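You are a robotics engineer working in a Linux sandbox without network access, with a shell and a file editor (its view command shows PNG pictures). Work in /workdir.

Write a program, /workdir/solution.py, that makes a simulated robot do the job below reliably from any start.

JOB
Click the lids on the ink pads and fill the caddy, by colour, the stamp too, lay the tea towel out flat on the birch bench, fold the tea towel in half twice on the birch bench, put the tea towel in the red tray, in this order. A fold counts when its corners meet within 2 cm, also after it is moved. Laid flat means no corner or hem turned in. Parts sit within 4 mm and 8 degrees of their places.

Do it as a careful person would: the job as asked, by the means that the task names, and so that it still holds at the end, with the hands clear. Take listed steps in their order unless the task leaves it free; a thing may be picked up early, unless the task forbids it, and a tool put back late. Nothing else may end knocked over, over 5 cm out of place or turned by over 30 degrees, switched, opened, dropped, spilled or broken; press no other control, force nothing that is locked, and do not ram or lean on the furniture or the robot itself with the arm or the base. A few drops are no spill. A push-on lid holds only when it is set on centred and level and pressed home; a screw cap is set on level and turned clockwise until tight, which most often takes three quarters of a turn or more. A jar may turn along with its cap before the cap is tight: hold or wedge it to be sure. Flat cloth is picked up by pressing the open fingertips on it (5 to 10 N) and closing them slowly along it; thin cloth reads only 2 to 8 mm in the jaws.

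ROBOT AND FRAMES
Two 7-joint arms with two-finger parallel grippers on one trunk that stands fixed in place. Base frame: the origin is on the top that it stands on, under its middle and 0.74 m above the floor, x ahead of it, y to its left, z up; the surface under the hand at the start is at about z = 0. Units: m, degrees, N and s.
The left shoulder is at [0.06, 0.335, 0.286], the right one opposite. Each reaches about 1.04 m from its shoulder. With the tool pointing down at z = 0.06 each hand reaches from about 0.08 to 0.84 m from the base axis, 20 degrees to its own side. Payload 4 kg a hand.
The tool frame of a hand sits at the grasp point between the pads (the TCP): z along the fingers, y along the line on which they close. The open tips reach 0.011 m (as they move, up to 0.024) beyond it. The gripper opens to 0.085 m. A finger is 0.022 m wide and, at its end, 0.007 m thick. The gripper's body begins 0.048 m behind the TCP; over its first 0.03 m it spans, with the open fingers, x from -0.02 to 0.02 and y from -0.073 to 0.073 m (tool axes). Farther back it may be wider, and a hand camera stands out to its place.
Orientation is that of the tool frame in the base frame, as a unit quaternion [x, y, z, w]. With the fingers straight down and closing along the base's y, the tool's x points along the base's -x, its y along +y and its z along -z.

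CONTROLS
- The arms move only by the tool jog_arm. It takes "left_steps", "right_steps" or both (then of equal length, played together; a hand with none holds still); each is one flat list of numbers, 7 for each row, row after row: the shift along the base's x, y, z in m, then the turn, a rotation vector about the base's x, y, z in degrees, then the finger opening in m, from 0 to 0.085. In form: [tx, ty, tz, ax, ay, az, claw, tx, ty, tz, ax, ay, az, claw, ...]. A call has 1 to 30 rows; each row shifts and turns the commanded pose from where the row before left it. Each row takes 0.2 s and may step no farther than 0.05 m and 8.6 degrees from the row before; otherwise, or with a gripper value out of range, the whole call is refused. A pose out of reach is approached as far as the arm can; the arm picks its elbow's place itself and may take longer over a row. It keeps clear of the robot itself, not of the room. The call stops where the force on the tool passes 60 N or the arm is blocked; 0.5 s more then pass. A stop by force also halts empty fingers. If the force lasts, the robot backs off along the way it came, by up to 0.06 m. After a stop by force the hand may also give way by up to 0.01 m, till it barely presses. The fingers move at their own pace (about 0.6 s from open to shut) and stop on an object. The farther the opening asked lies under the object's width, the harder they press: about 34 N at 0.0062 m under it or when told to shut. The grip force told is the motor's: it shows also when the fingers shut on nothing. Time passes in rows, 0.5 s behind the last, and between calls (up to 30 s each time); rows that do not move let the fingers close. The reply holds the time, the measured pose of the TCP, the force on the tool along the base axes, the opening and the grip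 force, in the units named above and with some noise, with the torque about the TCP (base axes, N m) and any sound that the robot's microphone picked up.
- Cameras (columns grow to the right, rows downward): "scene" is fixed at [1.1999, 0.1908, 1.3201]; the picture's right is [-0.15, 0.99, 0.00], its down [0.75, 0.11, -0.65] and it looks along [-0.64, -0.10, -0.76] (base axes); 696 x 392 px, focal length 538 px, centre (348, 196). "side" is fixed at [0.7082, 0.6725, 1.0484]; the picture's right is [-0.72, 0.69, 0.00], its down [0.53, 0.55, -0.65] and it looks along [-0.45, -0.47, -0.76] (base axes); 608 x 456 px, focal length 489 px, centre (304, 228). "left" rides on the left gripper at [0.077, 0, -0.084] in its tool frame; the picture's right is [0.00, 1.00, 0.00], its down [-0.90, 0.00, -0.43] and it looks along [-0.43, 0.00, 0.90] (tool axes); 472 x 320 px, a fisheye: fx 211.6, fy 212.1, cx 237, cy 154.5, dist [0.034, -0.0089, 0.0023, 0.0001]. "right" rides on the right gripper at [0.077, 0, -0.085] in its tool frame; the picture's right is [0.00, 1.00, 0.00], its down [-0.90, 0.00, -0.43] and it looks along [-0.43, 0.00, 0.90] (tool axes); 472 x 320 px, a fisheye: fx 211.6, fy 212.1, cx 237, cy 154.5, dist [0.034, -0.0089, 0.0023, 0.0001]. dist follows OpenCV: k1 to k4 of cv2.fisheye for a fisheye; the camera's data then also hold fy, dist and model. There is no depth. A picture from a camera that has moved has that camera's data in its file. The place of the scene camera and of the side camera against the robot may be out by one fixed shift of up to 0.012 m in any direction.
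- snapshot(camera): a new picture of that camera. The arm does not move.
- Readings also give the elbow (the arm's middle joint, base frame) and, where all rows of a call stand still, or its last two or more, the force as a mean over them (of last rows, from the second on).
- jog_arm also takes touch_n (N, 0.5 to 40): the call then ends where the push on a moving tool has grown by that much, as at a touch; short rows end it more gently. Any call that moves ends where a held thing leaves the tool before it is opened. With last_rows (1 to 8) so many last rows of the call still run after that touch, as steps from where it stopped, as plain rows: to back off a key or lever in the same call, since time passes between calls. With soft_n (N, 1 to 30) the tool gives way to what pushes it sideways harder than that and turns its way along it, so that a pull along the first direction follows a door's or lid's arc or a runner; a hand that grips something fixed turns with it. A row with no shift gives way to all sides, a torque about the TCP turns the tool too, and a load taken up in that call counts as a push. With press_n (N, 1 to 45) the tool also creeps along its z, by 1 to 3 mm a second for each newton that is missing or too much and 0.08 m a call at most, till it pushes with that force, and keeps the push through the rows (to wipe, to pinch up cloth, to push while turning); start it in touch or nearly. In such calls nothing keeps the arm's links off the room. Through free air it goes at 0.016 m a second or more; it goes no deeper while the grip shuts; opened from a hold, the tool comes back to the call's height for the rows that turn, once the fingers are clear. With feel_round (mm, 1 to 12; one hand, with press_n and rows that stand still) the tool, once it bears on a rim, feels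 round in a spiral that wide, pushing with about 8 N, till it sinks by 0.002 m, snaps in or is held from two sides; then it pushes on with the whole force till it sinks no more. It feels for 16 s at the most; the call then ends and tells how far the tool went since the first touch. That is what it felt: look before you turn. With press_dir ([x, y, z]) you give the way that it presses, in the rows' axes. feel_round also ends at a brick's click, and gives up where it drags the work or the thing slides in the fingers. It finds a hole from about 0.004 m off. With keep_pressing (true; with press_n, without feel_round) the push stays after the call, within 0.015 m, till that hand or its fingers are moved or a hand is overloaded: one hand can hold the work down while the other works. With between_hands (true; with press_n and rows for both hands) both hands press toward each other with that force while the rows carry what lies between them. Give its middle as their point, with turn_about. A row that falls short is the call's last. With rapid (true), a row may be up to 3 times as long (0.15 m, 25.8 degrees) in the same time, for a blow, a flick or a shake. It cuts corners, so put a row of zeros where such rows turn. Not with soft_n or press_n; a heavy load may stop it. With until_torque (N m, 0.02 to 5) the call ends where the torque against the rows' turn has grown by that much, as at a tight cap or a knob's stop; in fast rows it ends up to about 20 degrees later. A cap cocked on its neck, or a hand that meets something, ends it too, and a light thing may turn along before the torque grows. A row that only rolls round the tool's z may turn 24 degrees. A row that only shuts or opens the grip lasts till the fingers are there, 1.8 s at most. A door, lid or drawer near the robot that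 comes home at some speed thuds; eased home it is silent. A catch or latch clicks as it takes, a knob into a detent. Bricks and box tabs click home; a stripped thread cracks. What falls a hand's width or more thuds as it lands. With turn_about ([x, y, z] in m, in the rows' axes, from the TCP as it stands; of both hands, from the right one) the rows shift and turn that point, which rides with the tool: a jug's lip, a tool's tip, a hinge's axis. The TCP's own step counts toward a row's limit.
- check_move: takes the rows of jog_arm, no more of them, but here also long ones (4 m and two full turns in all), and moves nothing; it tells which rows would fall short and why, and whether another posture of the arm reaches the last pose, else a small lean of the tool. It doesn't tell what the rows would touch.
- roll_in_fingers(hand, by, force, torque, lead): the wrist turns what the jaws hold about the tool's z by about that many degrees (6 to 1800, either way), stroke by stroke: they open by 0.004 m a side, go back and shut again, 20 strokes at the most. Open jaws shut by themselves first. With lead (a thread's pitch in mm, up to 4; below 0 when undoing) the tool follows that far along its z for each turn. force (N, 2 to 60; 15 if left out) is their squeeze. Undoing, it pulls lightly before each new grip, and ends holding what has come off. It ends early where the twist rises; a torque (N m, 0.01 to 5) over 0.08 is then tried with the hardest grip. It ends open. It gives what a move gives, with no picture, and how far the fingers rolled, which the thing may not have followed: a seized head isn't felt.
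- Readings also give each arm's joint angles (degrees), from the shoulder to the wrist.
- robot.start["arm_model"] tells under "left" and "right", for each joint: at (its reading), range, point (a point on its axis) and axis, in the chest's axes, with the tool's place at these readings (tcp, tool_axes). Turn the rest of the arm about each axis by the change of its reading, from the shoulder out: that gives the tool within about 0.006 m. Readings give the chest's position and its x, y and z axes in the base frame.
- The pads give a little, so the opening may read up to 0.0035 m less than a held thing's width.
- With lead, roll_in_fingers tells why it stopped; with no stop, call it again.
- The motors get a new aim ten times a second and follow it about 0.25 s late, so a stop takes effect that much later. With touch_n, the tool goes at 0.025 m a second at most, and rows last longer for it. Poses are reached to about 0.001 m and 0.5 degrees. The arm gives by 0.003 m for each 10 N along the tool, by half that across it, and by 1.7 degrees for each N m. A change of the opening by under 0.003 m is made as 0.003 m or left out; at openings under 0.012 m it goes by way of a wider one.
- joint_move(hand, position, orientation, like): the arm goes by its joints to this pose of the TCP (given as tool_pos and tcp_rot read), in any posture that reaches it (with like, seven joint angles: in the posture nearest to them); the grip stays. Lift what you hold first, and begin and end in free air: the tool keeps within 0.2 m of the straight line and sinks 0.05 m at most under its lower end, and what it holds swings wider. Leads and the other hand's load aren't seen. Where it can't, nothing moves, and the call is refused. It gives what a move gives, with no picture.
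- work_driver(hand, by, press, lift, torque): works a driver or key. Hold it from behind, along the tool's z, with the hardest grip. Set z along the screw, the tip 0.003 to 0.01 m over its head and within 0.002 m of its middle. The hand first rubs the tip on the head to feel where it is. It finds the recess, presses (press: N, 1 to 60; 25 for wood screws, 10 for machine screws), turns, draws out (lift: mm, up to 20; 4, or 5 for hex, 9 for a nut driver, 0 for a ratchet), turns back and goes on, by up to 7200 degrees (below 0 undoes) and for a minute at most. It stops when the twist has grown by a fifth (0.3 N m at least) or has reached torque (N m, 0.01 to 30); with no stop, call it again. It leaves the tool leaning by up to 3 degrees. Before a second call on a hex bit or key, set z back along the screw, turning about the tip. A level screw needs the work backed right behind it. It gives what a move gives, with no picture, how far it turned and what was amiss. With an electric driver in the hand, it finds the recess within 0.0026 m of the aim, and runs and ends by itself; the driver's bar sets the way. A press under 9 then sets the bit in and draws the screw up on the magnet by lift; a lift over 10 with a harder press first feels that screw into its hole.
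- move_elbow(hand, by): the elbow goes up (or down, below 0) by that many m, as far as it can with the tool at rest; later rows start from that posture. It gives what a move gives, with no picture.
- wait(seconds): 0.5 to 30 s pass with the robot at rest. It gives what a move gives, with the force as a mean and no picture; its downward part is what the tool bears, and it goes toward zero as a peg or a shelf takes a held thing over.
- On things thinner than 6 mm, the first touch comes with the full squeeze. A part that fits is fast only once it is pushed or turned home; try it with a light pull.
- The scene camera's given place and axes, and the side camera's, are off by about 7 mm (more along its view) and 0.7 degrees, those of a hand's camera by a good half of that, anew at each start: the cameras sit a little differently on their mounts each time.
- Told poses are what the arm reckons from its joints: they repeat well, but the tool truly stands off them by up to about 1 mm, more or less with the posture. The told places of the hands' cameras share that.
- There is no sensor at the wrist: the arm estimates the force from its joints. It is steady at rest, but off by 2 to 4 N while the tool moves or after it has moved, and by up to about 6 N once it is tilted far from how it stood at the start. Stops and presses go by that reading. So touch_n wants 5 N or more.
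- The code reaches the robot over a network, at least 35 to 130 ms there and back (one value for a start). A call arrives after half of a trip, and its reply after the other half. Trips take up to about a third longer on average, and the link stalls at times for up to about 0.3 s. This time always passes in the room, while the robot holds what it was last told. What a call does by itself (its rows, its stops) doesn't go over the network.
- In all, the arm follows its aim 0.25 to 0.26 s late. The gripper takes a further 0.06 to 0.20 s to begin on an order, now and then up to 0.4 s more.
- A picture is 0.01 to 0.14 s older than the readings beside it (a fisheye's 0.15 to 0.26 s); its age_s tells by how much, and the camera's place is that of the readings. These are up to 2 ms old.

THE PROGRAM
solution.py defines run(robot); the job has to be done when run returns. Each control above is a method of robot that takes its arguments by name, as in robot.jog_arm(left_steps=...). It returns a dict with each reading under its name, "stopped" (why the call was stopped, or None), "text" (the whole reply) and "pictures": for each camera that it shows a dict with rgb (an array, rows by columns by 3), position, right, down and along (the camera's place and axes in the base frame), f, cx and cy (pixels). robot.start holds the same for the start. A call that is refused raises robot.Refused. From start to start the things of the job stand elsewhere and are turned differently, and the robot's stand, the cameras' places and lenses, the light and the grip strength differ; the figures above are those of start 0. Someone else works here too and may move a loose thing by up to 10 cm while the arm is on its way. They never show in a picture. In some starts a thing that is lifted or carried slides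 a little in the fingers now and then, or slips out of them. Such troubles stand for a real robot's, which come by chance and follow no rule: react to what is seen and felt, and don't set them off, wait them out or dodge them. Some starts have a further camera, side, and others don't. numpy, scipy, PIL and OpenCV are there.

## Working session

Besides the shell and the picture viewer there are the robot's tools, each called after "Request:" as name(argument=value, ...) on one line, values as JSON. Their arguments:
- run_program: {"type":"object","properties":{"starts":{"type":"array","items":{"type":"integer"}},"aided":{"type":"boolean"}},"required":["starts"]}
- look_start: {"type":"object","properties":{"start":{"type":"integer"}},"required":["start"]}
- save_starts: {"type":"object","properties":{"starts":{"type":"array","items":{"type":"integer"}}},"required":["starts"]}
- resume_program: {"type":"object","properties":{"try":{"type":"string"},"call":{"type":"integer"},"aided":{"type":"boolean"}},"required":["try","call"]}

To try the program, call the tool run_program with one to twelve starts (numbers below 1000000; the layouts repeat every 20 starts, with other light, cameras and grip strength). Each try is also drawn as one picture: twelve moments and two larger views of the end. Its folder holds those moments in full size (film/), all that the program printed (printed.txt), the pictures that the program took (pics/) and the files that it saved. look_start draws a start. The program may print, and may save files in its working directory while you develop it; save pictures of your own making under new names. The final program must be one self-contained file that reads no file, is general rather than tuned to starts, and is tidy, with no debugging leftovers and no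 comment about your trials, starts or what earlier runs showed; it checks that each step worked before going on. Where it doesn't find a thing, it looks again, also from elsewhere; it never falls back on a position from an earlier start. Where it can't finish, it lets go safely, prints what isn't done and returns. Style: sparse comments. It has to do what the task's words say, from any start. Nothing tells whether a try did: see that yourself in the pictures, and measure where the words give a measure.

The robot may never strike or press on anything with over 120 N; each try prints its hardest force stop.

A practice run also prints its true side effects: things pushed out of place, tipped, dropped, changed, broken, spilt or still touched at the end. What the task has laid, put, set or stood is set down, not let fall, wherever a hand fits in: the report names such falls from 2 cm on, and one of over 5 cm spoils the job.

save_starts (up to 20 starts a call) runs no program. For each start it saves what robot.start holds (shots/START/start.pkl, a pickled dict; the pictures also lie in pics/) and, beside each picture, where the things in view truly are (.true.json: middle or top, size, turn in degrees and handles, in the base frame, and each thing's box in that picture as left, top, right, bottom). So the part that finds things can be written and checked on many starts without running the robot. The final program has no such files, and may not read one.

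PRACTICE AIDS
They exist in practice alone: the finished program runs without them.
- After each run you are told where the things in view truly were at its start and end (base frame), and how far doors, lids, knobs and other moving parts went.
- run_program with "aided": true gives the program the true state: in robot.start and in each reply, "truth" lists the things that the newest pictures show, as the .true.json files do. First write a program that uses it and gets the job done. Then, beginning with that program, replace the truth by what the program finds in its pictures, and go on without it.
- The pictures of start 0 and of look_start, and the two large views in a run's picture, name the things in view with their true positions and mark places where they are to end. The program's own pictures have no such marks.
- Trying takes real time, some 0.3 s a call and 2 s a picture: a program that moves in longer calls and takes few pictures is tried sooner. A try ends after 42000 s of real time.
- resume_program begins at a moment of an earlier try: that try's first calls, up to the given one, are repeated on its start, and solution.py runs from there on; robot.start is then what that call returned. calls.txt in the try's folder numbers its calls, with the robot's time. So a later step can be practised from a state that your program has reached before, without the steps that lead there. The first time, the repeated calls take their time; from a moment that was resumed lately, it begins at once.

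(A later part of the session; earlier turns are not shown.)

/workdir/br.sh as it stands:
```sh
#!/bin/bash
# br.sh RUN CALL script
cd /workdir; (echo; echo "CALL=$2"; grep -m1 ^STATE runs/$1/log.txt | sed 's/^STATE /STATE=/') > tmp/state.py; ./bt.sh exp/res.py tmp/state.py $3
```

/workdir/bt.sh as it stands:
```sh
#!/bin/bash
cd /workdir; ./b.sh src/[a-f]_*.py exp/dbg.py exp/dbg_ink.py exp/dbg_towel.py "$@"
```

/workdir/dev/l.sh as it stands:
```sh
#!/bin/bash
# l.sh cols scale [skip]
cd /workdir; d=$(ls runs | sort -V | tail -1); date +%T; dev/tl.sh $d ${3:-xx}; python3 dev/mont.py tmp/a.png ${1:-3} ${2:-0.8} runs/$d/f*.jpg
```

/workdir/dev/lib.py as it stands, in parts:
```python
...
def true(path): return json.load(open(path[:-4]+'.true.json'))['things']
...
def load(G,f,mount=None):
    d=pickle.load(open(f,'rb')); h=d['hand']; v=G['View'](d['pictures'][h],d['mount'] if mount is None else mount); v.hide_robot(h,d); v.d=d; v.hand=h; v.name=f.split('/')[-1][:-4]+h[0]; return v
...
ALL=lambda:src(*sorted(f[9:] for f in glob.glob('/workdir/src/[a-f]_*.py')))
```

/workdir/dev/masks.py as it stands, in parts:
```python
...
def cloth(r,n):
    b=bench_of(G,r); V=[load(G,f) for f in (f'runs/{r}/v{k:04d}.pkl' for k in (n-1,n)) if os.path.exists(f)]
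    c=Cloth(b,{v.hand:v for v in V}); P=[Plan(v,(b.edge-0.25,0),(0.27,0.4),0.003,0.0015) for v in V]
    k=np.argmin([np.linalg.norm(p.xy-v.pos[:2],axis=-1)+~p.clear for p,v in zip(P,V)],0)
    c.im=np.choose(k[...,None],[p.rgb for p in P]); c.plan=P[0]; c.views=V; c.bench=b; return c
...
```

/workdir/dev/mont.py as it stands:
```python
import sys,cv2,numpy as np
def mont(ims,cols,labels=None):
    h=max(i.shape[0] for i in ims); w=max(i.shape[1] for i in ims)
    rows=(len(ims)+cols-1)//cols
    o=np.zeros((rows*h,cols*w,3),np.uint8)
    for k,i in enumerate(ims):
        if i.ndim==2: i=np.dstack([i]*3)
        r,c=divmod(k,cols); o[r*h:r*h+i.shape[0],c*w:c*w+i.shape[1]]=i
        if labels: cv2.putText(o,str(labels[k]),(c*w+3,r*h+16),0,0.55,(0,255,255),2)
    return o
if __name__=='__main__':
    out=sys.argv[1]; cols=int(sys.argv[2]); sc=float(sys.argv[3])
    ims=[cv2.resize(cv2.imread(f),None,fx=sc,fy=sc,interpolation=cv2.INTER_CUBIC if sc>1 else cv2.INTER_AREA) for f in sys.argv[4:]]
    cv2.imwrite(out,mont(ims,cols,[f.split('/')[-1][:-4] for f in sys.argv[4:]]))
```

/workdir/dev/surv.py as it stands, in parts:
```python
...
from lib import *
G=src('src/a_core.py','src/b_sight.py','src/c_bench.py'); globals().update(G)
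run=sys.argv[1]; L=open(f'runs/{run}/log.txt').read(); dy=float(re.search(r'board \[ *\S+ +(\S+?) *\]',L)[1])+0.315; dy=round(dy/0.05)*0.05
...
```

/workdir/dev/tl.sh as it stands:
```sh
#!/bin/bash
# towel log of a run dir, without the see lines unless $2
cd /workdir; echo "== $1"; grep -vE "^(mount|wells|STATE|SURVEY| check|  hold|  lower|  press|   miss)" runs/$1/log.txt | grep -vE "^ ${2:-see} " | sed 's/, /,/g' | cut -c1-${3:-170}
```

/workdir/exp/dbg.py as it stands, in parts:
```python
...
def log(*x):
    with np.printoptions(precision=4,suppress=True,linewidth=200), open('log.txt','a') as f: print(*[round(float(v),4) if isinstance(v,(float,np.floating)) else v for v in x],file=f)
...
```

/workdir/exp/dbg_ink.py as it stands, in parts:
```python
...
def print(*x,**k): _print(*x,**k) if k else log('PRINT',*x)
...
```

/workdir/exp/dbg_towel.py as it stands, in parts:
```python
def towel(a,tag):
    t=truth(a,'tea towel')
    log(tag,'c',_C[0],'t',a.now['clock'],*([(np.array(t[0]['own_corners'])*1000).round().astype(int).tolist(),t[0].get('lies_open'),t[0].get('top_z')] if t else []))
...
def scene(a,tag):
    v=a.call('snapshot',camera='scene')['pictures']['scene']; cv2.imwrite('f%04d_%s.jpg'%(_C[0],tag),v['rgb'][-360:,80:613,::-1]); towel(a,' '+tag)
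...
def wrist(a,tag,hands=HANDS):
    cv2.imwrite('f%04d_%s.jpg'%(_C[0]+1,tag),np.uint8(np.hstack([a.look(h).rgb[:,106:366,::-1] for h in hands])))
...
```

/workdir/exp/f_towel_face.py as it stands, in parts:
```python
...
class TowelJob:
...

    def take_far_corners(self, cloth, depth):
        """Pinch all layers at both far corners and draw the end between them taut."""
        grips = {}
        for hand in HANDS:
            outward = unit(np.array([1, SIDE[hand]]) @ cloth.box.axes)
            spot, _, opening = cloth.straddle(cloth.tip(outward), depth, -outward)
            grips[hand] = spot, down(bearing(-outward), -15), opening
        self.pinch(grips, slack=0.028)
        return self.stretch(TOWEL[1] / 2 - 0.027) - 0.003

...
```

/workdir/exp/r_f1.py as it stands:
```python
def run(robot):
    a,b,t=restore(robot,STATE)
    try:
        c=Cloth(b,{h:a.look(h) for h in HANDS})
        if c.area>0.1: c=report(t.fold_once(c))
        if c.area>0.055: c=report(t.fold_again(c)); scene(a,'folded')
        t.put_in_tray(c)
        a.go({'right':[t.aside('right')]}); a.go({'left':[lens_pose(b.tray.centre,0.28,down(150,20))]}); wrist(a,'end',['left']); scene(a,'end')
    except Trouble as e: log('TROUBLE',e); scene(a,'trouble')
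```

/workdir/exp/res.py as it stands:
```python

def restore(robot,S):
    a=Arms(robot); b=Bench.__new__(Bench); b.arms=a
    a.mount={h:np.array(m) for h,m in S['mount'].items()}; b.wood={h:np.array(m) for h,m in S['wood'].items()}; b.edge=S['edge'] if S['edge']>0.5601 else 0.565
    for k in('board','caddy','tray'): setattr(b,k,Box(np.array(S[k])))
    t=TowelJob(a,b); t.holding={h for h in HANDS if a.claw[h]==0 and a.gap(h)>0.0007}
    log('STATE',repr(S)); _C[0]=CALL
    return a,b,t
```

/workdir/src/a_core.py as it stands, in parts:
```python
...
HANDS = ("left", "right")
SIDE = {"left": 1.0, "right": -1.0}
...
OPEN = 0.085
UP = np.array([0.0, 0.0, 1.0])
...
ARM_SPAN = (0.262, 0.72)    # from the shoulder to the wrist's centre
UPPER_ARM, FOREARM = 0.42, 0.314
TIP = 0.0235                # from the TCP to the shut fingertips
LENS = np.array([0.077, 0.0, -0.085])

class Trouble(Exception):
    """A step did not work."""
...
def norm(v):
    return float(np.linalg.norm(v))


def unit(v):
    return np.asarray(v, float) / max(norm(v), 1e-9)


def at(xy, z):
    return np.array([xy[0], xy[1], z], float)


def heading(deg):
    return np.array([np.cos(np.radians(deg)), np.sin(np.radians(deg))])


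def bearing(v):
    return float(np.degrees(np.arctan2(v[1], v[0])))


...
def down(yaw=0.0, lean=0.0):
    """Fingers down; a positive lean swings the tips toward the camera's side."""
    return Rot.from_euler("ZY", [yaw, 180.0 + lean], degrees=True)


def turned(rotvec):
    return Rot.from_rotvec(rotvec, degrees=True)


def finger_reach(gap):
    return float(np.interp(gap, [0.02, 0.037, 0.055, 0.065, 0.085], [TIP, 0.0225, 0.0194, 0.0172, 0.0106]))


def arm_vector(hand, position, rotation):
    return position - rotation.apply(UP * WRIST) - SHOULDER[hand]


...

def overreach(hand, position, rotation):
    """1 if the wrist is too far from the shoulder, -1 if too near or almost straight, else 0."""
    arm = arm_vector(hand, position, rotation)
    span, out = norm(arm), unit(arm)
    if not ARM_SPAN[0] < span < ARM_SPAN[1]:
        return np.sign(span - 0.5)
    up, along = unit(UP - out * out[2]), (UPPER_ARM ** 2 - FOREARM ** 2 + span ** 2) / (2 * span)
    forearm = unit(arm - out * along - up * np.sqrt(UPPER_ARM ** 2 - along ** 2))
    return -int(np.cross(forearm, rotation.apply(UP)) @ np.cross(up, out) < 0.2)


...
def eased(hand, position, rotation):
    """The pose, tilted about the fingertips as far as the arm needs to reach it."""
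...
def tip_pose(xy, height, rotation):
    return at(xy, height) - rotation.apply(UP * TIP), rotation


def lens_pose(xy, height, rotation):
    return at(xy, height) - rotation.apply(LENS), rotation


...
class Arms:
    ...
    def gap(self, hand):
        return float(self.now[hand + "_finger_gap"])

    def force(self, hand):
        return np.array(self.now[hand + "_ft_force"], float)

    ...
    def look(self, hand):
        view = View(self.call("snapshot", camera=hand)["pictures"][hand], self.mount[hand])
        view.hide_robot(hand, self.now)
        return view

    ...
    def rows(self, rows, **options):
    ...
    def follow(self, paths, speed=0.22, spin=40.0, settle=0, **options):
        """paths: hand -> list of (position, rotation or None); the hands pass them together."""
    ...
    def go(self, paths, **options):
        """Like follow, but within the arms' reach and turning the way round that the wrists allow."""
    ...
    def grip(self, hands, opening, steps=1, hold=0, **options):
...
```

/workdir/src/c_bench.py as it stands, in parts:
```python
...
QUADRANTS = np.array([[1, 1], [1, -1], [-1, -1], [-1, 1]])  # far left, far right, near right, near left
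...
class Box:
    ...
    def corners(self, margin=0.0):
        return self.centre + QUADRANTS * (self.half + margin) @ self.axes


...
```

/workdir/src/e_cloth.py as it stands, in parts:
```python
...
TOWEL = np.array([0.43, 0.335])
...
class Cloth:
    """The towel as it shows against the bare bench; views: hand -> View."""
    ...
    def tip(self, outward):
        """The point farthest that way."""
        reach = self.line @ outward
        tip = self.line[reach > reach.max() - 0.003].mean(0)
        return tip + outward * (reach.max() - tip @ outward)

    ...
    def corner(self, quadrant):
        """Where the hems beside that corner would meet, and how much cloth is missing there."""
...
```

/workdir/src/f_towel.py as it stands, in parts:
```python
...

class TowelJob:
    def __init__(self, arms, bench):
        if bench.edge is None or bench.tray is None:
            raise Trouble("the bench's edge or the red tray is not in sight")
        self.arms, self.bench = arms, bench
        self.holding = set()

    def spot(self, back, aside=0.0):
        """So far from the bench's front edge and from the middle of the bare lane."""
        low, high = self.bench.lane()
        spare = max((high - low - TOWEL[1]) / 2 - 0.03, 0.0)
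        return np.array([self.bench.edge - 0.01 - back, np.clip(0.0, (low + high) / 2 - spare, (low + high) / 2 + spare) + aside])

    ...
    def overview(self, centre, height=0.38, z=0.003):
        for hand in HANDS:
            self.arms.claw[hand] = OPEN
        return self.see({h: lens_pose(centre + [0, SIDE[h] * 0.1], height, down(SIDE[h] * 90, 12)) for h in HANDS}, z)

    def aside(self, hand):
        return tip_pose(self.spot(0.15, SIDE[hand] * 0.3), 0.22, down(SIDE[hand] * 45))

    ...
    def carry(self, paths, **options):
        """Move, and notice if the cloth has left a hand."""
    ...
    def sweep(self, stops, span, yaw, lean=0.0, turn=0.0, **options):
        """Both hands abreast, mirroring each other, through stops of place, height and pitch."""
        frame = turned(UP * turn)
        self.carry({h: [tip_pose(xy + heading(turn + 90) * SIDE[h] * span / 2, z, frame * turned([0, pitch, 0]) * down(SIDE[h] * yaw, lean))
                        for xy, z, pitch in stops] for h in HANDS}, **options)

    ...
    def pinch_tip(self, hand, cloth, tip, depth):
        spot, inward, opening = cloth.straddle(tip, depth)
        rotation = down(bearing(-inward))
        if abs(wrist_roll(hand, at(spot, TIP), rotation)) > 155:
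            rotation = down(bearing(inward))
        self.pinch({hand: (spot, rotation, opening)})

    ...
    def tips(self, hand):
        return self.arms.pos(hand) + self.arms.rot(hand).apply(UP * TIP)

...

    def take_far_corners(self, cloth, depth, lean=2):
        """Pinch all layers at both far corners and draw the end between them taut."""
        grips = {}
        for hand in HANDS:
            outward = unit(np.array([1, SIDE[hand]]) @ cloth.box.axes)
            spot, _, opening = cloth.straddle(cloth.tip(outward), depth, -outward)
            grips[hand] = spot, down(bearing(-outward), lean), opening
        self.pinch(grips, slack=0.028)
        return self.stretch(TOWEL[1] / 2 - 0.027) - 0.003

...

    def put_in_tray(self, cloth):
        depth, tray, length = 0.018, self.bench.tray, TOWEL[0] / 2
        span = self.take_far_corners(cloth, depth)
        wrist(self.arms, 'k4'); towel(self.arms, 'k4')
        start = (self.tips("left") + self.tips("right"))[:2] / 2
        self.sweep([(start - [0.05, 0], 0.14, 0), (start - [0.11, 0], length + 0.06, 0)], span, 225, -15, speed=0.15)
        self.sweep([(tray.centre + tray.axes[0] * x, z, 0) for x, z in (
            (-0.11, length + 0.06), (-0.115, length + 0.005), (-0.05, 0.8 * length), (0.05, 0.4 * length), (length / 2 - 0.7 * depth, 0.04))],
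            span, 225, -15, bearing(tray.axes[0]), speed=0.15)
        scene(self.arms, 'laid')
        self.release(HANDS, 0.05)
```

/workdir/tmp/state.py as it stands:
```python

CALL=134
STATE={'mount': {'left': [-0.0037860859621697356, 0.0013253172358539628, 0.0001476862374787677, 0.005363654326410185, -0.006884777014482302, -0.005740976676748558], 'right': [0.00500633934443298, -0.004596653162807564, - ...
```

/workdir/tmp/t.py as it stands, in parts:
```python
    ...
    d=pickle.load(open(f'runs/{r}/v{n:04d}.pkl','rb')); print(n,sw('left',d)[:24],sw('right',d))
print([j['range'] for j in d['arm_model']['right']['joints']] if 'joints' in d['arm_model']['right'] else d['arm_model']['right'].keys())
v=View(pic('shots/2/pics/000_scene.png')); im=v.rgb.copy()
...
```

View /workdir/tmp/a.png

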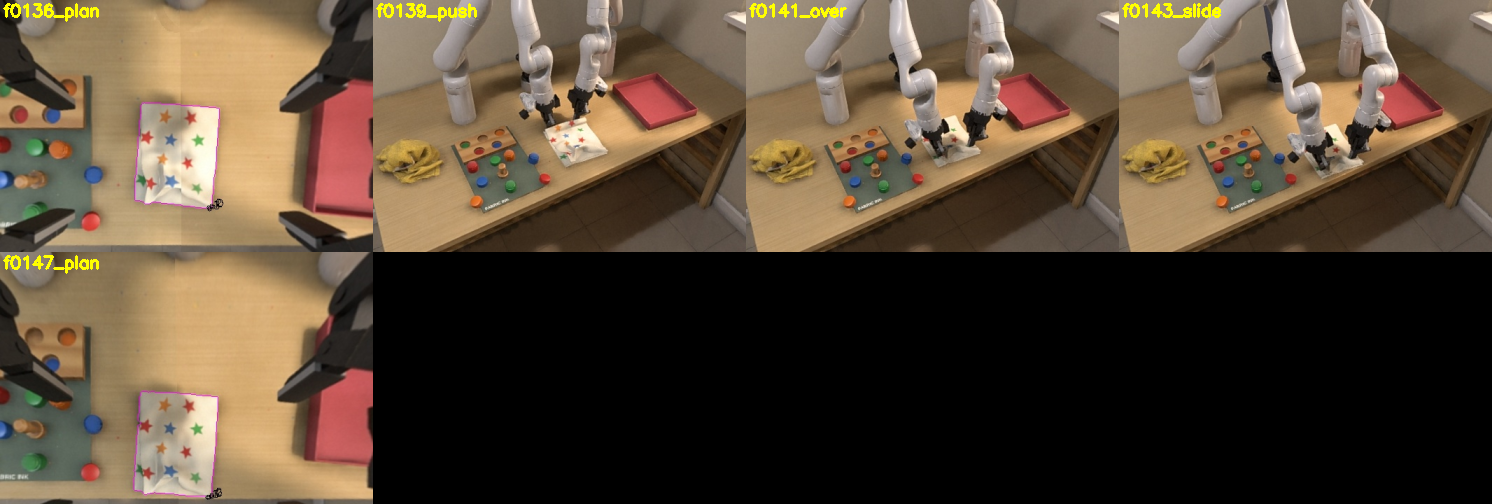

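```bash
cd /workdir && python3 - <<'E'
s=open('src/f_towel.py').read()
s=s.replace("def take_far_corners(self, cloth, depth, lean=2):","def take_far_corners(self, cloth, depth):").replace("down(bearing(-outward), lean), opening","down(bearing(-outward), -15), opening")
a=s.index("    def put_in_tray")
s=s[:a]+'''    def slide_out(self, cloth):
        """Press on the far end and slide it a little over the bench's edge; tells the y of its corners."""
        arms = self.arms
        left, right = (cloth.corner(q)[0] for q in QUADRANTS[:2])
        middle, width, turn = (left + right) / 2, norm(left - right), bearing(left - right) - 90
        arms.claw = dict.fromkeys(HANDS, 0.0)
        self.sweep([(middle - heading(turn) * 0.04, z, 0) for z in (0.06, 0.012)], width - 0.036, 270, -12, turn)
        goals = {h: np.array([self.bench.edge + OVERHANG - 0.04, middle[1] + SIDE[h] * (width / 2 - 0.018)]) for h in HANDS}
        arms.rows({h: [np.zeros(7)] * 4 + [np.r_[(goals[h] - self.tips(h)[:2]) / 14, np.zeros(5)]] * 14 for h in HANDS}, press_n=5)
        log([(goals[h], self.tips(h)) for h in HANDS])
        self.carry({h: [(arms.aim[h][0] + UP * 0.06, None)] for h in HANDS})
        return {h: middle[1] + SIDE[h] * width / 2 for h in HANDS}

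    def take_far_end(self, cloth):
        """Scoop up the corners that stand over the edge and clamp all layers by their faces."""
        arms, sides = self.arms, self.slide_out(cloth)

        def pose(hand, x, y, z, gap=OPEN):
            rotation = turned([0, 55, 0]) * down(SIDE[hand] * 90, SLANT)
            lower_tip = rotation.apply([0, -SIDE[hand] * gap / 2, finger_reach(gap)])
            return np.array([self.bench.edge + 0.011 + x, sides[hand] + SIDE[hand] * (y - BITE[hand]), z]) - lower_tip, rotation

        arms.claw = dict.fromkeys(HANDS, OPEN)
        self.carry({h: [pose(h, 0.015, 0.05, 0.05)] for h in HANDS})
        self.carry({h: [pose(h, 0.012, 0.05, -0.036), pose(h, 0, 0.04, -0.036), pose(h, 0, 0, -0.036)] for h in HANDS}, speed=0.08, settle=1)
        scene(arms, 'open'); wrist(arms, 'open')
        gaps = np.linspace(OPEN, 0, 7)
        ways = {h: np.diff([pose(h, 0, 0, z, gap)[0] for z, gap in zip(np.linspace(-0.036, 0.007, 7), gaps)], axis=0) for h in HANDS}
        arms.rows({h: [np.r_[step, 0, 0, 0, gap] for step, gap in zip(ways[h], gaps[1:])] + [np.zeros(7)] * 2 for h in HANDS})
        arms.claw = dict.fromkeys(HANDS, 0.0)
        self.holding = set(HANDS)
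        wrist(arms, 'shut'); towel(arms, 'shut'); log([(arms.gap(h), self.tips(h), arms.force(h)) for h in HANDS])
        return self.span()

    def put_in_tray(self, cloth):
        tray, length = self.bench.tray, TOWEL[0] / 2
        span = self.take_far_end(cloth)
        start = (self.tips("left") + self.tips("right"))[:2] / 2
        self.sweep([(start - [0.05, 0], 0.14, 30), (start - [0.14, 0], length + 0.06, 0)], span, 90, SLANT, speed=0.15)
        scene(self.arms, 'hang')
        self.sweep([(tray.centre + tray.axes[0] * x, z, pitch) for x, z, pitch in (
            (-0.11, length + 0.06, 0), (-0.115, length + 0.005, 0), (-0.05, 0.8 * length, 15), (0.04, 0.5 * length, 35), (0.085, 0.055, 45))],
            span, 90, SLANT - 5, bearing(tray.axes[0]), speed=0.15)
        scene(self.arms, 'laid')
        self.arms.grip(HANDS, 0.018)
        self.holding = set()
        self.arms.go({h: [(self.arms.aim[h][0] + at(tray.axes[0] * x + tray.axes[1] * SIDE[h] * y, z), None)
                          for x, y, z in ((0.02, 0.025, 0.02), (0.04, 0.06, 0.05))] for h in HANDS}, speed=0.08)
'''
s=s.replace("class TowelJob:",'''OVERHANG = 0.025
SLANT = 50                  # of the fingers against the towel's length, in a grip by the faces
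BITE = {"left": 0.022, "right": 0.034}


class TowelJob:''')
open('src/f_towel.py','w').write(s)
import sys; sys.path.insert(0,'dev')
from lib import *
G=ALL()
for h,sd in G['SIDE'].items():
    r=G['turned']([0,55,0])*G['down'](sd*90,50); print(r.apply([0,-sd,0]),r.apply([0,0,1]),r.apply([1,0,0]), G['overreach'](h,*G['tip_pose']([0.576,-0.025+sd*0.055],0.007,r)))
E
cat > exp/r_b.py <<'E'
def run(robot):
    a,b,t=restore(robot,STATE)
    try:
        t.put_in_tray(Cloth(b,{h:a.look(h) for h in HANDS},0.006))
        a.go({'right':[t.aside('right')]}); a.go({'left':[lens_pose(b.tray.centre,0.28,down(150,20))]}); wrist(a,'end',['left']); towel(a,'end')
    except Trouble as e: log('TROUBLE',e); scene(a,'trouble')
E
./br.sh 037_start11 134 exp/r_b.py
```

```text
[ 0.5736 -0.     -0.8192] [-0.5265 -0.766  -0.3687] [ 0.6275 -0.6428  0.4394] 0
[ 0.5736  0.     -0.8192] [-0.5265  0.766  -0.3687] [0.6275 0.6428 0.4394] 0
```

Request:
resume_program(try="037_start11", call=134, aided=true)

```text
start 11: the program ran to its end; ended at 306 s after 24 calls; force stops 0; side effects: none; picture: runs/042_start11/film.png
truly, at the start (base frame, m): round ink pad middle [0.345, -0.393, 0.02], turned -172.0 degrees; round ink pad middle [0.408, -0.196, 0.018], turned -162.0 degrees; round ink pad middle [0.484, -0.315, 0.02], turned 90.0 degrees; round ink pad middle [0.357, -0.264, 0.02], turned 3.0 degrees; star stamp middle [0.418, -0.315, 0.031], turned 90.0 degrees; ink pad lid middle [0.505, -0.206, 0.014], turned 121.0 degrees; ink pad lid middle [0.418, -0.387, 0.014], turned -90.0 degrees; ink pad lid middle [0.352, -0.315, 0.014], turned -90.0 degrees; ink pad lid middle [0.482, -0.43, 0.013], turned 125.0 degrees; tea towel middle [0.352, 0.021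, 0.022], its own corners [[0.455, 0.097, 0.001], [0.362, 0.045, 0.001], [0.251, 0.071, 0.001], [0.42, -0.04, 0.001]], 20% lying open; birch bench top [0.165, 0.03, 0.0], turned 90.0 degrees; towel tray top [0.353, 0.378, 0.004], turned 84.0 degrees; ink board middle [0.36, -0.315, 0.003], turned 90.0 degrees; ink caddy middle [0.258, -0.315, 0.013], turned 90.0 degrees; red tray middle [0.353, 0.378, 0.018], turned 84.0 degrees
truly, at the end (base frame, m): round ink pad middle [0.345, -0.393, 0.02], turned -172.0 degrees; round ink pad middle [0.408, -0.196, 0.018], turned -162.0 degrees; round ink pad middle [0.484, -0.315, 0.02], turned 90.0 degrees; round ink pad middle [0.357, -0.264, 0.02], turned 3.0 degrees; star stamp middle [0.418, -0.315, 0.031], turned 90.0 degrees; ink pad lid middle [0.505, -0.203, 0.014], turned 122.0 degrees; ink pad lid middle [0.418, -0.387, 0.014], turned -90.0 degrees; ink pad lid middle [0.352, -0.315, 0.014], turned -90.0 degrees; ink pad lid middle [0.482, -0.43, 0.013], turned 125.0 degrees; tea towel middle [0.363, 0.375, 0.008], its own corners [[0.476, 0.447, 0.01], [0.474, 0.441, 0.011], [0.475, 0.443, 0.005], [0.48, 0.439, 0.005]], 26% lying open; birch bench top [0.165, 0.03, 0.0], turned 90.0 degrees; towel tray top [0.353, 0.378, 0.004], turned 84.0 degrees; red tray middle [0.353, 0.378, 0.018], turned 84.0 degrees; ink board middle [0.36, -0.315, 0.003], turned 90.0 degrees; ink caddy middle [0.258, -0.315, 0.013], turned 90.0 degrees; yellow t-shirt middle [0.209, -0.57, 0.032], its own corners (two of the hem, then the upper outer ends) [[0.205, -0.491, 0.001], [0.213, -0.563, 0.001], [0.111, -0.619, 0.001], [0.286, -0.515, 0.001]], the middle of its top edge [0.187, -0.654, 0.005], 20% lying open
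```

```bash
cd /workdir && rm runs/042*/f*plan.jpg; dev/l.sh 3 0.8
```

```text
09:48:40
== 042_start11
 see c 136 t 260.1 [[478,56,10],[479,47,8],[477,54,1],[482,49,1]] 0.26 0.033
[(array([0.55 ,0.034]),array([0.5493,0.0315,0.007 ])),(array([ 0.55  ,-0.0972]),array([ 0.5508,-0.0947, 0.0044]))]
 elbow 140 r 0.02 [ 0.3  -0.17  0.59] [ 0.31 -0.2   0.6 ] 1.1
 open c 143 t 281.0 [[587,53,2],[587,43,1],[579,53,-9],[587,48,-5]] 0.25 0.033
shut c 148 t 283.3 [[596,52,21],[599,45,26],[590,52,14],[596,47,20]] 0.26 0.031
[(0.0061,array([0.5765,0.0311,0.0077]),array([-0.9,-3.7, 4.1])),(0.0064,array([ 0.5746,-0.0819, 0.007 ]),array([ 1.2,-1.9, 1.5]))]
 hang c 150 t 286.6 [[434,52,295],[433,45,298],[437,52,287],[436,46,295]] 0.05 0.302
 laid c 153 t 295.8 [[455,443,69],[455,435,73],[449,444,61],[454,437,67]] 0.24 0.074
   !! 155 298.8 jog_arm ['left hand out of reach,approached as far as the arm can: row 6 (row 6: joint 6 at its end (1 is at the shoulder); short by 0.006 m and 0.0 degre
end c 158 t 305.4 [[476,447,10],[474,441,11],[475,443,5],[480,439,5]] 0.26 0.033
```

View /workdir/tmp/a.png

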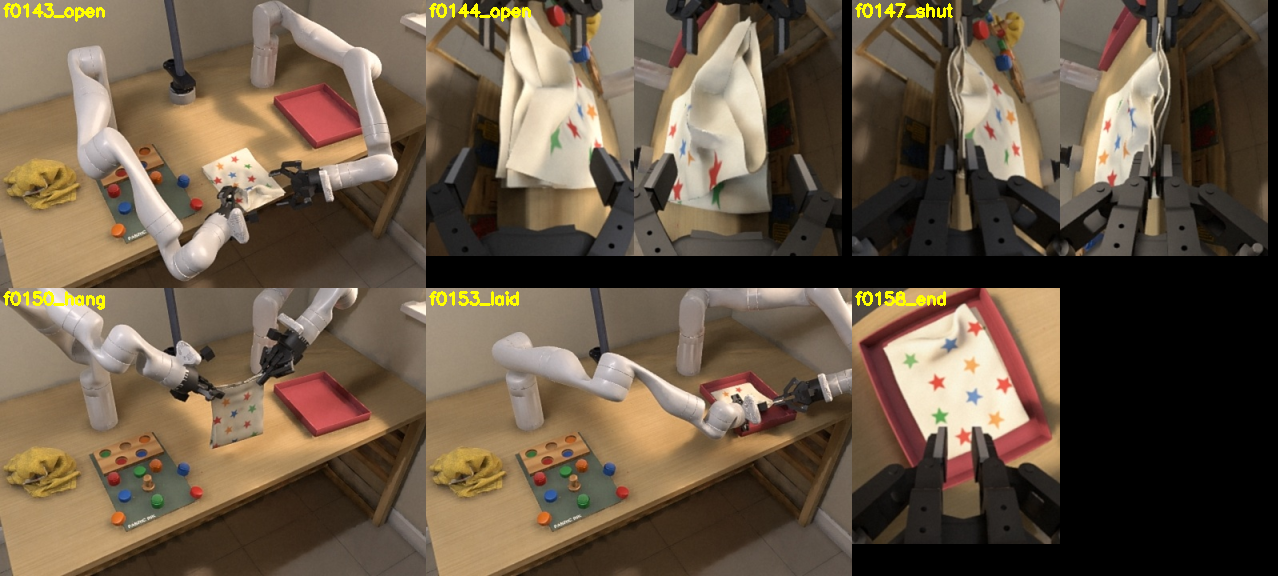

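```bash
cd /workdir && cp src/f_towel.py exp/f_towel_042.py && python3 - <<'E'
s=open('src/a_core.py').read()
s=s.replace('''    """1 if the wrist is too far from the shoulder, -1 if too near or almost straight, else 0."""''','''    """1 if the wrist is too far from the shoulder or bent too much, -1 if too near or almost straight, else 0."""''')
s=s.replace('''    return -int(np.cross(forearm''','''    if forearm @ rotation.apply(UP) < np.cos(np.radians(WRIST_BEND)):
        return 1
    return -int(np.cross(forearm''')
s=s.replace("UPPER_ARM, FOREARM = 0.42, 0.314\n","UPPER_ARM, FOREARM = 0.42, 0.314\nWRIST_BEND = 115\n")
open('src/a_core.py','w').write(s)
import sys; sys.path.insert(0,'dev')
from lib import *
G=ALL(); globals().update({k:G[k] for k in('turned','down','tip_pose','eased','heading','SIDE','UP','overreach','wrist_roll')})
print([j['range'] for j in pickle.load(open('shots/0/start.pkl','rb'))['arm_model']['left']['joints']])
def pts(gap):
    y,z=gap/2,0.0235
    F=np.array([(0.011,y+0.008,z),(0.012,y+0.016,z-0.034),(0.016,y+0.031,z-0.042),(0.021,0.07,-0.075),(0.04,0.04,-0.11),(0.045,0.045,-0.3)])
    F=np.concatenate([np.linspace(a,b,8) for a,b in zip(F,F[1:])])
    return np.array([(i*x,j*w,d) for x,w,d in F for i in(-1,0,1) for j in(-1,0,1)])
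for st in range(20):
    r=[t for t in json.load(open(glob.glob(f'shots/{st}/pics/*scene.true.json')[0]))['things'] if t['name']=='red tray'][0]; turn=r['yaw']-90; c=np.array(r['centre'][:2]); out=[]
    for h,sd in SIDE.items():
        for x,z,p in((-0.11,0.275,0),(-0.12,0.22,0),(0.075,0.055,45)):
            R=turned(UP*turn)*turned([0,p,0])*down(sd*90,45)
            P,Q=eased(h,*tip_pose(c+heading(turn)*x+heading(turn+90)*sd*0.056,z,R))
            out.append(round(np.degrees((Q*R.inv()).magnitude())))
        W=P+Q.apply(pts(0.018)); o=np.abs((W[:,:2]-c)@np.array([heading(turn),heading(turn+90)]).T)-[0.138,0.111]
        out.append('c%d'%(1000*np.hypot(np.abs(o.max(1)),np.maximum(W[:,2]-0.035,0)).min()))
    print(st,*out,end=' | ')
E
```

```text
Traceback (most recent call last):
  File "<stdin>", line 11, in <module>
KeyError: 'joints'
```

```bash
cd /workdir && cat > dev/rim.py <<'E'
import sys; sys.path.insert(0,'dev')
from lib import *
G=ALL(); globals().update({k:G[k] for k in('turned','down','tip_pose','eased','heading','SIDE','UP','overreach','wrist_roll')})
def pts(gap):
    y,z=gap/2,0.0235
    F=np.array([(0.011,y+0.008,z),(0.012,y+0.016,z-0.034),(0.016,y+0.031,z-0.042),(0.021,0.07,-0.075),(0.04,0.04,-0.11),(0.045,0.045,-0.3)])
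    F=np.concatenate([np.linspace(a,b,8) for a,b in zip(F,F[1:])])
    return np.array([(i*x,j*w,d) for x,w,d in F for i in(-1,0,1) for j in(-1,0,1)])
for st in range(20):
    r=[t for t in json.load(open(glob.glob(f'shots/{st}/pics/*scene.true.json')[0]))['things'] if t['name']=='red tray'][0]; turn=r['yaw']-90; c=np.array(r['centre'][:2]); out=[]
    for h,sd in SIDE.items():
        for x,z,p in((-0.12,0.22,0),(0.075,0.055,45)):
            R=turned(UP*turn)*turned([0,p,0])*down(sd*90,45)
            P,Q=eased(h,*tip_pose(c+heading(turn)*x+heading(turn+90)*sd*0.056,z,R))
            out.append(round(np.degrees((Q*R.inv()).magnitude())))
        W=P+Q.apply(pts(0.018)); o=np.abs((W[:,:2]-c)@np.array([heading(turn),heading(turn+90)]).T)-[0.138,0.111]
        out.append('c%d'%(1000*np.hypot(np.abs(o.max(1)),np.maximum(W[:,2]-0.035,0)).min()))
    print(st,*out,end=' | ')
E
python3 dev/rim.py; python3 -c "
import pickle;m=pickle.load(open('shots/0/start.pkl','rb'))['arm_model']['left'];print({k:v for k,v in m.items() if k=='range'})"
```

```text
0 0 0 c6 4 3 c6 | 1 0 0 c6 3 0 c6 | 2 0 0 c6 0 6 c7 | 3 0 0 c6 0 8 c7 | 4 0 0 c6 5 0 c6 | 5 0 0 c6 5 0 c6 | 6 0 0 c6 0 2 c6 | 7 0 3 c9 0 1 c6 | 8 0 0 c6 0 9 c7 | 9 0 0 c6 0 4 c7 | 10 0 0 c6 2 15 c5 | 11 0 0 c6 2 0 c6 | 12 0 0 c6 0 6 c7 | 13 0 0 c6 0 3 c6 | 14 0 0 c6 3 6 c6 | 15 0 0 c6 0 21 c11 | 16 0 0 c6 2 0 c6 | 17 0 0 c6 5 0 c6 | 18 0 0 c6 2 0 c6 | 19 0 0 c6 4 7 c6 | {'range': [[-175.0, 175.0], [-126.0, 126.0], [-175.0, 175.0], [2.0, 145.0], [-175.0, 175.0], [-117.0, 117.0], [-175.0, 175.0]]}
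```

```bash
cd /workdir && sed -i 's/^WRIST_BEND = 115/WRIST_BEND = 112/' src/a_core.py && python3 - <<'E'
s=open('src/f_towel.py').read()
a=s.index("    def take_far_corners"); b=s.index("    def slide_out"); s=s[:a]+s[b:]
a=s.index("    def put_in_tray")
s=s[:a]+'''    def slip_off(self, turn):
        """Draw the fingers out of a grip by the faces."""
        self.arms.grip(HANDS, 0.018)
        self.holding = set()
        self.arms.go({h: [(self.arms.aim[h][0] + turned(UP * turn).apply([x, SIDE[h] * y, z]), None)
                          for x, y, z in ((0.02, 0.025, 0.018), (0.03, 0.05, 0.06))] for h in HANDS}, speed=0.08)

    def fold_again(self, cloth):
        """Hang it by the far end, draw the lower half in over the edge and bring the held end back onto the other."""
        span = self.take_far_end(cloth)
        self.sweep([(self.spot(0.05), 0.22, 30)], span, 90, SLANT)
        for allowance in (0.0, 0.002, 0.004):
            self.sweep([(self.spot(back), z, 0) for back, z in ((0.14, 0.44), (-0.045, 0.44), (-0.045, 0.2))], span, 90, SLANT - 5, speed=0.18)
            scene(self.arms, 'hang')
            self.sweep([(self.spot(back), z, 0) for back, z in ((0.1, 0.14), (0.28, 0.14), (0.2, 0.19), (0.13, 0.13))], span, 90, SLANT - 5, speed=0.18, settle=1)
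            lower = Cloth(self.bench, {h: self.arms.look(h) for h in HANDS}, 0.004)
            (left, notch), (right, _) = map(lower.corner, QUADRANTS[:2])
            log('  LOWER', left, right, norm(left - right), notch, [lower.tip(heading(SIDE[h] * 40)) for h in HANDS])
            if abs(norm(left - right) - TOWEL[1] / 2 + 0.002) < 0.007 + allowance and notch < 0.006 + allowance:
                break
        else:
            raise Trouble("the layers of the tea towel have shifted")
        turn = bearing(left - right) - 90
        goal = (left + right) / 2 - heading(turn) * 0.022
        self.sweep([(goal - heading(turn) * 0.03, 0.07, 35), (goal, 0.026, 45)], span, 90, SLANT, turn, speed=0.08)
        scene(self.arms, 'placed')
        self.slip_off(turn)
        return self.overview(goal - [0.07, 0], 0.28, 0.006)

    def put_in_tray(self, cloth):
        tray, length = self.bench.tray, TOWEL[0] / 2
        span, turn = self.take_far_end(cloth), bearing(tray.axes[0])
        start = (self.tips("left") + self.tips("right"))[:2] / 2
        self.sweep([(start - [0.05, 0], 0.14, 30), (start - [0.14, 0], length + 0.06, 0)], span, 90, SLANT, speed=0.15)
        self.sweep([(tray.centre + tray.axes[0] * x, z, pitch) for x, z, pitch in (
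            (-0.11, length + 0.06, 0), (-0.115, length + 0.005, 0), (-0.05, 0.8 * length, 15), (0.035, 0.5 * length, 35), (0.072, 0.06, 40))],
            span, 90, SLANT - 5, turn, speed=0.15)
        self.slip_off(turn)
'''
s=s.replace('BITE = {"left": 0.022, "right": 0.034}','BITE = 0.024').replace("BITE[hand]","BITE").replace("scene(arms, 'open'); wrist(arms, 'open')","wrist(arms, 'open'); towel(arms, 'open')").replace("wrist(arms, 'shut'); towel(arms, 'shut'); ","")
open('src/f_towel.py','w').write(s)
E
sed -i "s/; scene(a,'folded')//; s/; scene(a,'end')/; towel(a,'end')/" exp/r_f1.py; ./br.sh 031_start11 112 exp/r_f1.py
```

```text
(no output)
```

Request:
resume_program(try="031_start11", call=112, aided=true)

```text
start 11: the program ran to its end; ended at 248 s after 14 calls; force stops 0; side effects: towel is still touched; picture: runs/043_start11/film.png
truly, at the start (base frame, m): round ink pad middle [0.345, -0.393, 0.02], turned -172.0 degrees; round ink pad middle [0.408, -0.196, 0.018], turned -162.0 degrees; round ink pad middle [0.484, -0.315, 0.02], turned 90.0 degrees; round ink pad middle [0.357, -0.264, 0.02], turned 3.0 degrees; star stamp middle [0.418, -0.315, 0.031], turned 90.0 degrees; ink pad lid middle [0.505, -0.206, 0.014], turned 121.0 degrees; ink pad lid middle [0.418, -0.387, 0.014], turned -90.0 degrees; ink pad lid middle [0.352, -0.315, 0.014], turned -90.0 degrees; ink pad lid middle [0.482, -0.43, 0.013], turned 125.0 degrees; tea towel middle [0.352, 0.021, 0.022], its own corners [[0.455, 0.097, 0.001], [0.362, 0.045, 0.001], [0.251, 0.071, 0.001], [0.42, -0.04, 0.001]], 20% lying open; birch bench top [0.165, 0.03, 0.0], turned 90.0 degrees; towel tray top [0.353, 0.378, 0.004], turned 84.0 degrees; ink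 board middle [0.36, -0.315, 0.003], turned 90.0 degrees; ink caddy middle [0.258, -0.315, 0.013], turned 90.0 degrees; red tray middle [0.353, 0.378, 0.018], turned 84.0 degrees
truly, at the end (base frame, m): round ink pad middle [0.345, -0.393, 0.02], turned -172.0 degrees; round ink pad middle [0.408, -0.196, 0.018], turned -162.0 degrees; round ink pad middle [0.484, -0.315, 0.02], turned 90.0 degrees; round ink pad middle [0.357, -0.264, 0.02], turned 3.0 degrees; star stamp middle [0.418, -0.315, 0.031], turned 90.0 degrees; ink pad lid middle [0.505, -0.203, 0.014], turned 122.0 degrees; ink pad lid middle [0.418, -0.387, 0.014], turned -90.0 degrees; ink pad lid middle [0.352, -0.315, 0.014], turned -90.0 degrees; ink pad lid middle [0.482, -0.43, 0.013], turned 125.0 degrees; tea towel middle [0.39, -0.02, 0.016], its own corners [[0.572, 0.036, 0.052], [0.569, 0.036, 0.049], [0.183, 0.058, 0.007], [0.183, 0.055, 0.002]], 42% lying open; birch bench top [0.165, 0.03, 0.0], turned 90.0 degrees; towel tray top [0.353, 0.378, 0.004], turned 84.0 degrees; ink board middle [0.36, -0.315, 0.003], turned 90.0 degrees; ink caddy middle [0.258, -0.315, 0.013], turned 90.0 degrees; red tray middle [0.353, 0.378, 0.018], turned 84.0 degrees
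```

```bash
cd /workdir && rm runs/043*/f0114_plan.jpg; dev/l.sh 4 0.7
```

```text
09:51:37
== 043_start11
 see c 114 t 220.2 [[537,47,2],[529,50,2],[100,52,6],[99,48,2]] 0.5 0.016
 elbow 116 l 0.045 [0.26 0.06 0.54] [0.3  0.15 0.58] 1.9
 elbow 117 r 0.022 [ 0.29 -0.13  0.58] [ 0.31 -0.18  0.59] 1.4
[(array([0.55  ,0.0319]),array([0.5504,0.0286,0.0055])),(array([ 0.55  ,-0.0948]),array([ 0.5508,-0.0917, 0.0047]))]
open c 123 t 244.4 [[588,45,-8],[581,49,-3],[153,62,6],[153,60,2]] 0.5 0.016
[(0.0357,array([ 0.5602, 0.0245,-0.0102]),array([-13.9, -4. ,-11.4])),(0.0348,array([ 0.5603,-0.0869,-0.0101]),array([-11.2,  1.7,-11.9]))]
   !! 125 248.1 jog_arm ['stops so far: 1','stopped in row 5 (left hand): the arm was blocked; the commanded pose is now the measured one']
TROUBLE a hand did not get to its place
 trouble c 126 t 248.1 [[569,35,46],[565,34,43],[183,58,7],[183,55,2]] 0.42 0.111
```

View /workdir/tmp/a.png

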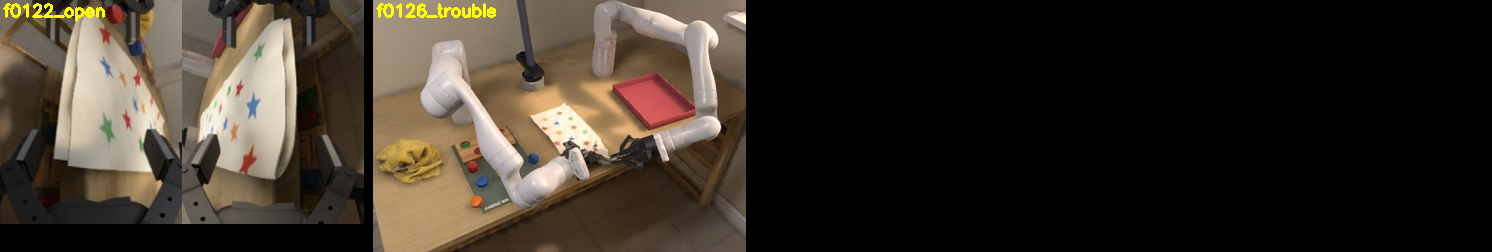

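```bash
cd /workdir && python3 - <<'E'
import sys; sys.path.insert(0,'dev')
from lib import *
G=ALL(); globals().update({k:G[k] for k in('turned','down','tip_pose','eased','SIDE','UP','Rot','unit','norm','arm_vector')})
def bend(h,p,r):
    arm=arm_vector(h,p,r); sp,out=norm(arm),unit(arm); up=unit(UP-out*out[2]); al=(0.42**2-0.314**2+sp**2)/2/sp
    return round(sp,3),round(np.degrees(np.arccos(unit(arm-out*al-up*np.sqrt(max(0.42**2-al**2,0)))@r.apply(UP))))
for f in('042_start11/v0144','042_start11/v0147','043_start11/v0122'):
    d=pickle.load(open(f'runs/{f}.pkl','rb'))
    for h in SIDE:
        r=Rot.from_quat(d[h+'_tcp_rot']); p=np.array(d[h+'_tool_pos']); g=d[h+'_finger_gap']
        print(f,h,d[h+'_joint angles'],bend(h,p,r),r.apply(UP),p+r.apply([0,-SIDE[h]*g/2,G['finger_reach'](g)]))
for sl,pi in((50,55),(50,45),(55,50),(55,45),(60,50),(45,45),(45,40),(50,40)):
    print(sl,pi,[bend('left',*tip_pose([x,y],z,turned([0,pi,0])*down(90,sl))) for x,y,z in((0.576,0.0,0.007),(0.576,0.11,0.007),(0.55,0.16,0.0),(0.56,0.16,0.08))])
E
```

```text
042_start11/v0144 left [-5.7, 90.5, -34.1, 42.3, -22.5, 88.1, 64.6] (0.686, 97) [-0.5256 -0.7677 -0.3666] [ 0.5766  0.0315 -0.0392]
042_start11/v0144 right [-11.4, 90.9, -38.1, 43.6, -16.3, 89.9, 64.7] (0.682, 99) [-0.5266  0.768  -0.3644] [ 0.5752 -0.0819 -0.0386]
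042_start11/v0147 left [-3.5, 93.2, -34.2, 29.1, -23.0, 97.0, 60.8] (0.711, 104) [-0.5262 -0.7696 -0.3618] [0.5783 0.0311 0.0052]
042_start11/v0147 right [-8.3, 93.9, -38.2, 29.2, -16.9, 100.2, 61.3] (0.711, 107) [-0.534   0.7655 -0.3589] [ 0.5764 -0.0819  0.0043]
043_start11/v0122 left [-5.6, 90.3, -35.1, 43.1, -21.5, 86.9, 63.8] (0.683, 96) [-0.5249 -0.765  -0.3731] [ 0.5742  0.0269 -0.0395]
043_start11/v0122 right [-10.6, 89.0, -31.4, 44.9, -22.2, 90.4, 67.9] (0.679, 99) [-0.5213  0.7695 -0.3689] [ 0.5745 -0.089  -0.0386]
50 55 [(0.713, 102), (0.71, 108), (0.69, 106), (0.685, 109)]
50 45 [(0.684, 92), (0.68, 97), (0.66, 96), (0.659, 100)]
55 50 [(0.683, 93), (0.682, 99), (0.664, 99), (0.659, 102)]
55 45 [(0.67, 89), (0.669, 95), (0.651, 95), (0.647, 99)]
60 50 [(0.668, 91), (0.669, 97), (0.653, 97), (0.646, 100)]
45 45 [(0.699, 95), (0.692, 100), (0.67, 98), (0.671, 103)]
45 40 [(0.682, 89), (0.675, 94), (0.653, 92), (0.655, 98)]
50 40 [(0.669, 87), (0.664, 92), (0.645, 91), (0.644, 96)]
```

```bash
cd /workdir && python3 - <<'E'
s=open('src/f_towel.py').read()
a=s.index("    def take_far_end"); b=s.index("    def slip_off")
s=s[:a]+'''    def take_far_end(self, cloth, layers):
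        """Scoop up the corners that stand over the edge and clamp all layers by their faces."""
        arms, sides = self.arms, self.slide_out(cloth)

        def pose(hand, x, y, z, gap=OPEN):
            rotation = turned([0, 52, 0]) * down(SIDE[hand] * 90, SLANT)
            lower_tip = rotation.apply([0, -SIDE[hand] * gap / 2, finger_reach(gap)])
            return np.array([self.bench.edge + x, sides[hand] + SIDE[hand] * (y - BITE), z]) - lower_tip, rotation

        arms.claw = dict.fromkeys(HANDS, OPEN)
        self.carry({h: [pose(h, 0.028, 0.05, 0.05)] for h in HANDS})
        self.carry({h: [pose(h, 0.025, 0.05, -0.036), pose(h, 0.013, 0.04, -0.036)] for h in HANDS}, speed=0.1)
        for out in (0.013, 0.016, 0.02):
            self.carry({h: [pose(h, out, 0, -0.036)] for h in HANDS}, speed=0.08, settle=1)
            if not arms.follow({h: [pose(h, out, 0, 0.007)] for h in HANDS}, touch_n=8, speed=0.025)["stopped"]:
                break
        else:
            self.carry({h: [pose(h, 0.06, 0.05, z) for z in (-0.036, 0.1)] for h in HANDS}, speed=0.1)
            raise Trouble("the fingers do not get past the bench's edge")
        wrist(arms, 'open'); towel(arms, 'open')
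        gaps = np.linspace(OPEN, 0, 8)
        ways = {h: np.diff([pose(h, out, 0, 0.007, gap)[0] for gap in [*gaps, 0, 0, 0]], axis=0) for h in HANDS}
        arms.rows({h: [np.r_[step, 0, 0, 0, gap] for step, gap in zip(ways[h], [*gaps, 0, 0])] for h in HANDS})
        arms.claw = dict.fromkeys(HANDS, 0.0)
        self.holding = set(HANDS)
        log([(arms.gap(h), self.tips(h), arms.force(h)) for h in HANDS])
        if not all(layers * 0.0011 < arms.gap(h) < 0.014 for h in HANDS):
            self.slip_off(0)
            raise Trouble("not all layers of the tea towel are in the fingers")
        return self.span()

'''+s[b:]
s=s.replace("OVERHANG = 0.025","OVERHANG = 0.027").replace("self.arms.grip(HANDS, 0.018)","self.arms.grip(HANDS, max(map(self.arms.gap, HANDS)) + 0.012)")
open('src/f_towel.py','w').write(s)
E
./br.sh 031_start11 112 exp/r_f1.py
```

```text
(no output)
```

Request:
resume_program(try="031_start11", call=112, aided=true)

```text
start 11: the program crashed; ended at 220 s after 2 calls; force stops 0; side effects: none; picture: runs/044_start11/film.png
truly, at the start (base frame, m): round ink pad middle [0.345, -0.393, 0.02], turned -172.0 degrees; round ink pad middle [0.408, -0.196, 0.018], turned -162.0 degrees; round ink pad middle [0.484, -0.315, 0.02], turned 90.0 degrees; round ink pad middle [0.357, -0.264, 0.02], turned 3.0 degrees; star stamp middle [0.418, -0.315, 0.031], turned 90.0 degrees; ink pad lid middle [0.505, -0.206, 0.014], turned 121.0 degrees; ink pad lid middle [0.418, -0.387, 0.014], turned -90.0 degrees; ink pad lid middle [0.352, -0.315, 0.014], turned -90.0 degrees; ink pad lid middle [0.482, -0.43, 0.013], turned 125.0 degrees; tea towel middle [0.352, 0.021, 0.022], its own corners [[0.455, 0.097, 0.001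], [0.362, 0.045, 0.001], [0.251, 0.071, 0.001], [0.42, -0.04, 0.001]], 20% lying open; birch bench top [0.165, 0.03, 0.0], turned 90.0 degrees; towel tray top [0.353, 0.378, 0.004], turned 84.0 degrees; ink board middle [0.36, -0.315, 0.003], turned 90.0 degrees; ink caddy middle [0.258, -0.315, 0.013], turned 90.0 degrees; red tray middle [0.353, 0.378, 0.018], turned 84.0 degrees
truly, at the end (base frame, m): round ink pad middle [0.345, -0.393, 0.02], turned -172.0 degrees; round ink pad middle [0.408, -0.196, 0.018], turned -162.0 degrees; round ink pad middle [0.484, -0.315, 0.02], turned 90.0 degrees; round ink pad middle [0.357, -0.264, 0.02], turned 3.0 degrees; star stamp middle [0.418, -0.315, 0.031], turned 90.0 degrees; ink pad lid middle [0.505, -0.203, 0.014], turned 122.0 degrees; ink pad lid middle [0.418, -0.387, 0.014], turned -90.0 degrees; ink pad lid middle [0.352, -0.315, 0.014], turned -90.0 degrees; ink pad lid middle [0.482, -0.43, 0.013], turned 125.0 degrees; tea towel middle [0.316, -0.024, 0.003], its own corners [[0.537, 0.047, 0.002], [0.529, 0.05, 0.002], [0.1, 0.052, 0.006], [0.099, 0.048, 0.002]], 50% lying open; birch bench top [0.165, 0.03, 0.0], turned 90.0 degrees; towel tray top [0.353, 0.378, 0.004], turned 84.0 degrees; ink caddy middle [0.258, -0.315, 0.013], turned 90.0 degrees; ink board middle [0.36, -0.315, 0.003], turned 90.0 degrees; red tray middle [0.353, 0.378, 0.018], turned 84.0 degrees
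Traceback (most recent call last):
  File "solution.py", line 1471, in run
    if c.area>0.055: c=report(t.fold_again(c))
                              ~~~~~~~~~~~~^^^
  File "solution.py", line 1334, in fold_again
    span = self.take_far_end(cloth)
TypeError: TowelJob.take_far_end() missing 1 required positional argument: 'layers'
```

```bash
cd /workdir && rm runs/044*/f0114_plan.jpg; dev/l.sh 4 0.7 elbow
```

```text
09:52:27
== 044_start11
 see c 114 t 220.2 [[537,47,2],[529,50,2],[100,52,6],[99,48,2]] 0.5 0.016[ WARN:0@0.009] global loadsave.cpp:275 findDecoder imread_('runs/044_start11/f*.jpg'): can't open/read file: check file path/integrity
Traceback (most recent call last):
  File "/workdir/dev/mont.py", line 13, in <module>
    ims=[cv2.resize(cv2.imread(f),None,fx=sc,fy=sc,interpolation=cv2.INTER_CUBIC if sc>1 else cv2.INTER_AREA) for f in sys.argv[4:]]
         ~~~~~~~~~~^^^^^^^^^^^^^^^^^^^^^^^^^^^^^^^^^^^^^^^^^^^^^^^^^^^^^^^^^^^^^^^^^^^^^^^^^^^^^^^^^^^^^^^^^^
cv2.error: OpenCV(4.12.0) /io/opencv/modules/imgproc/src/resize.cpp:4208: error: (-215:Assertion failed) !ssize.empty() in function 'resize'
```

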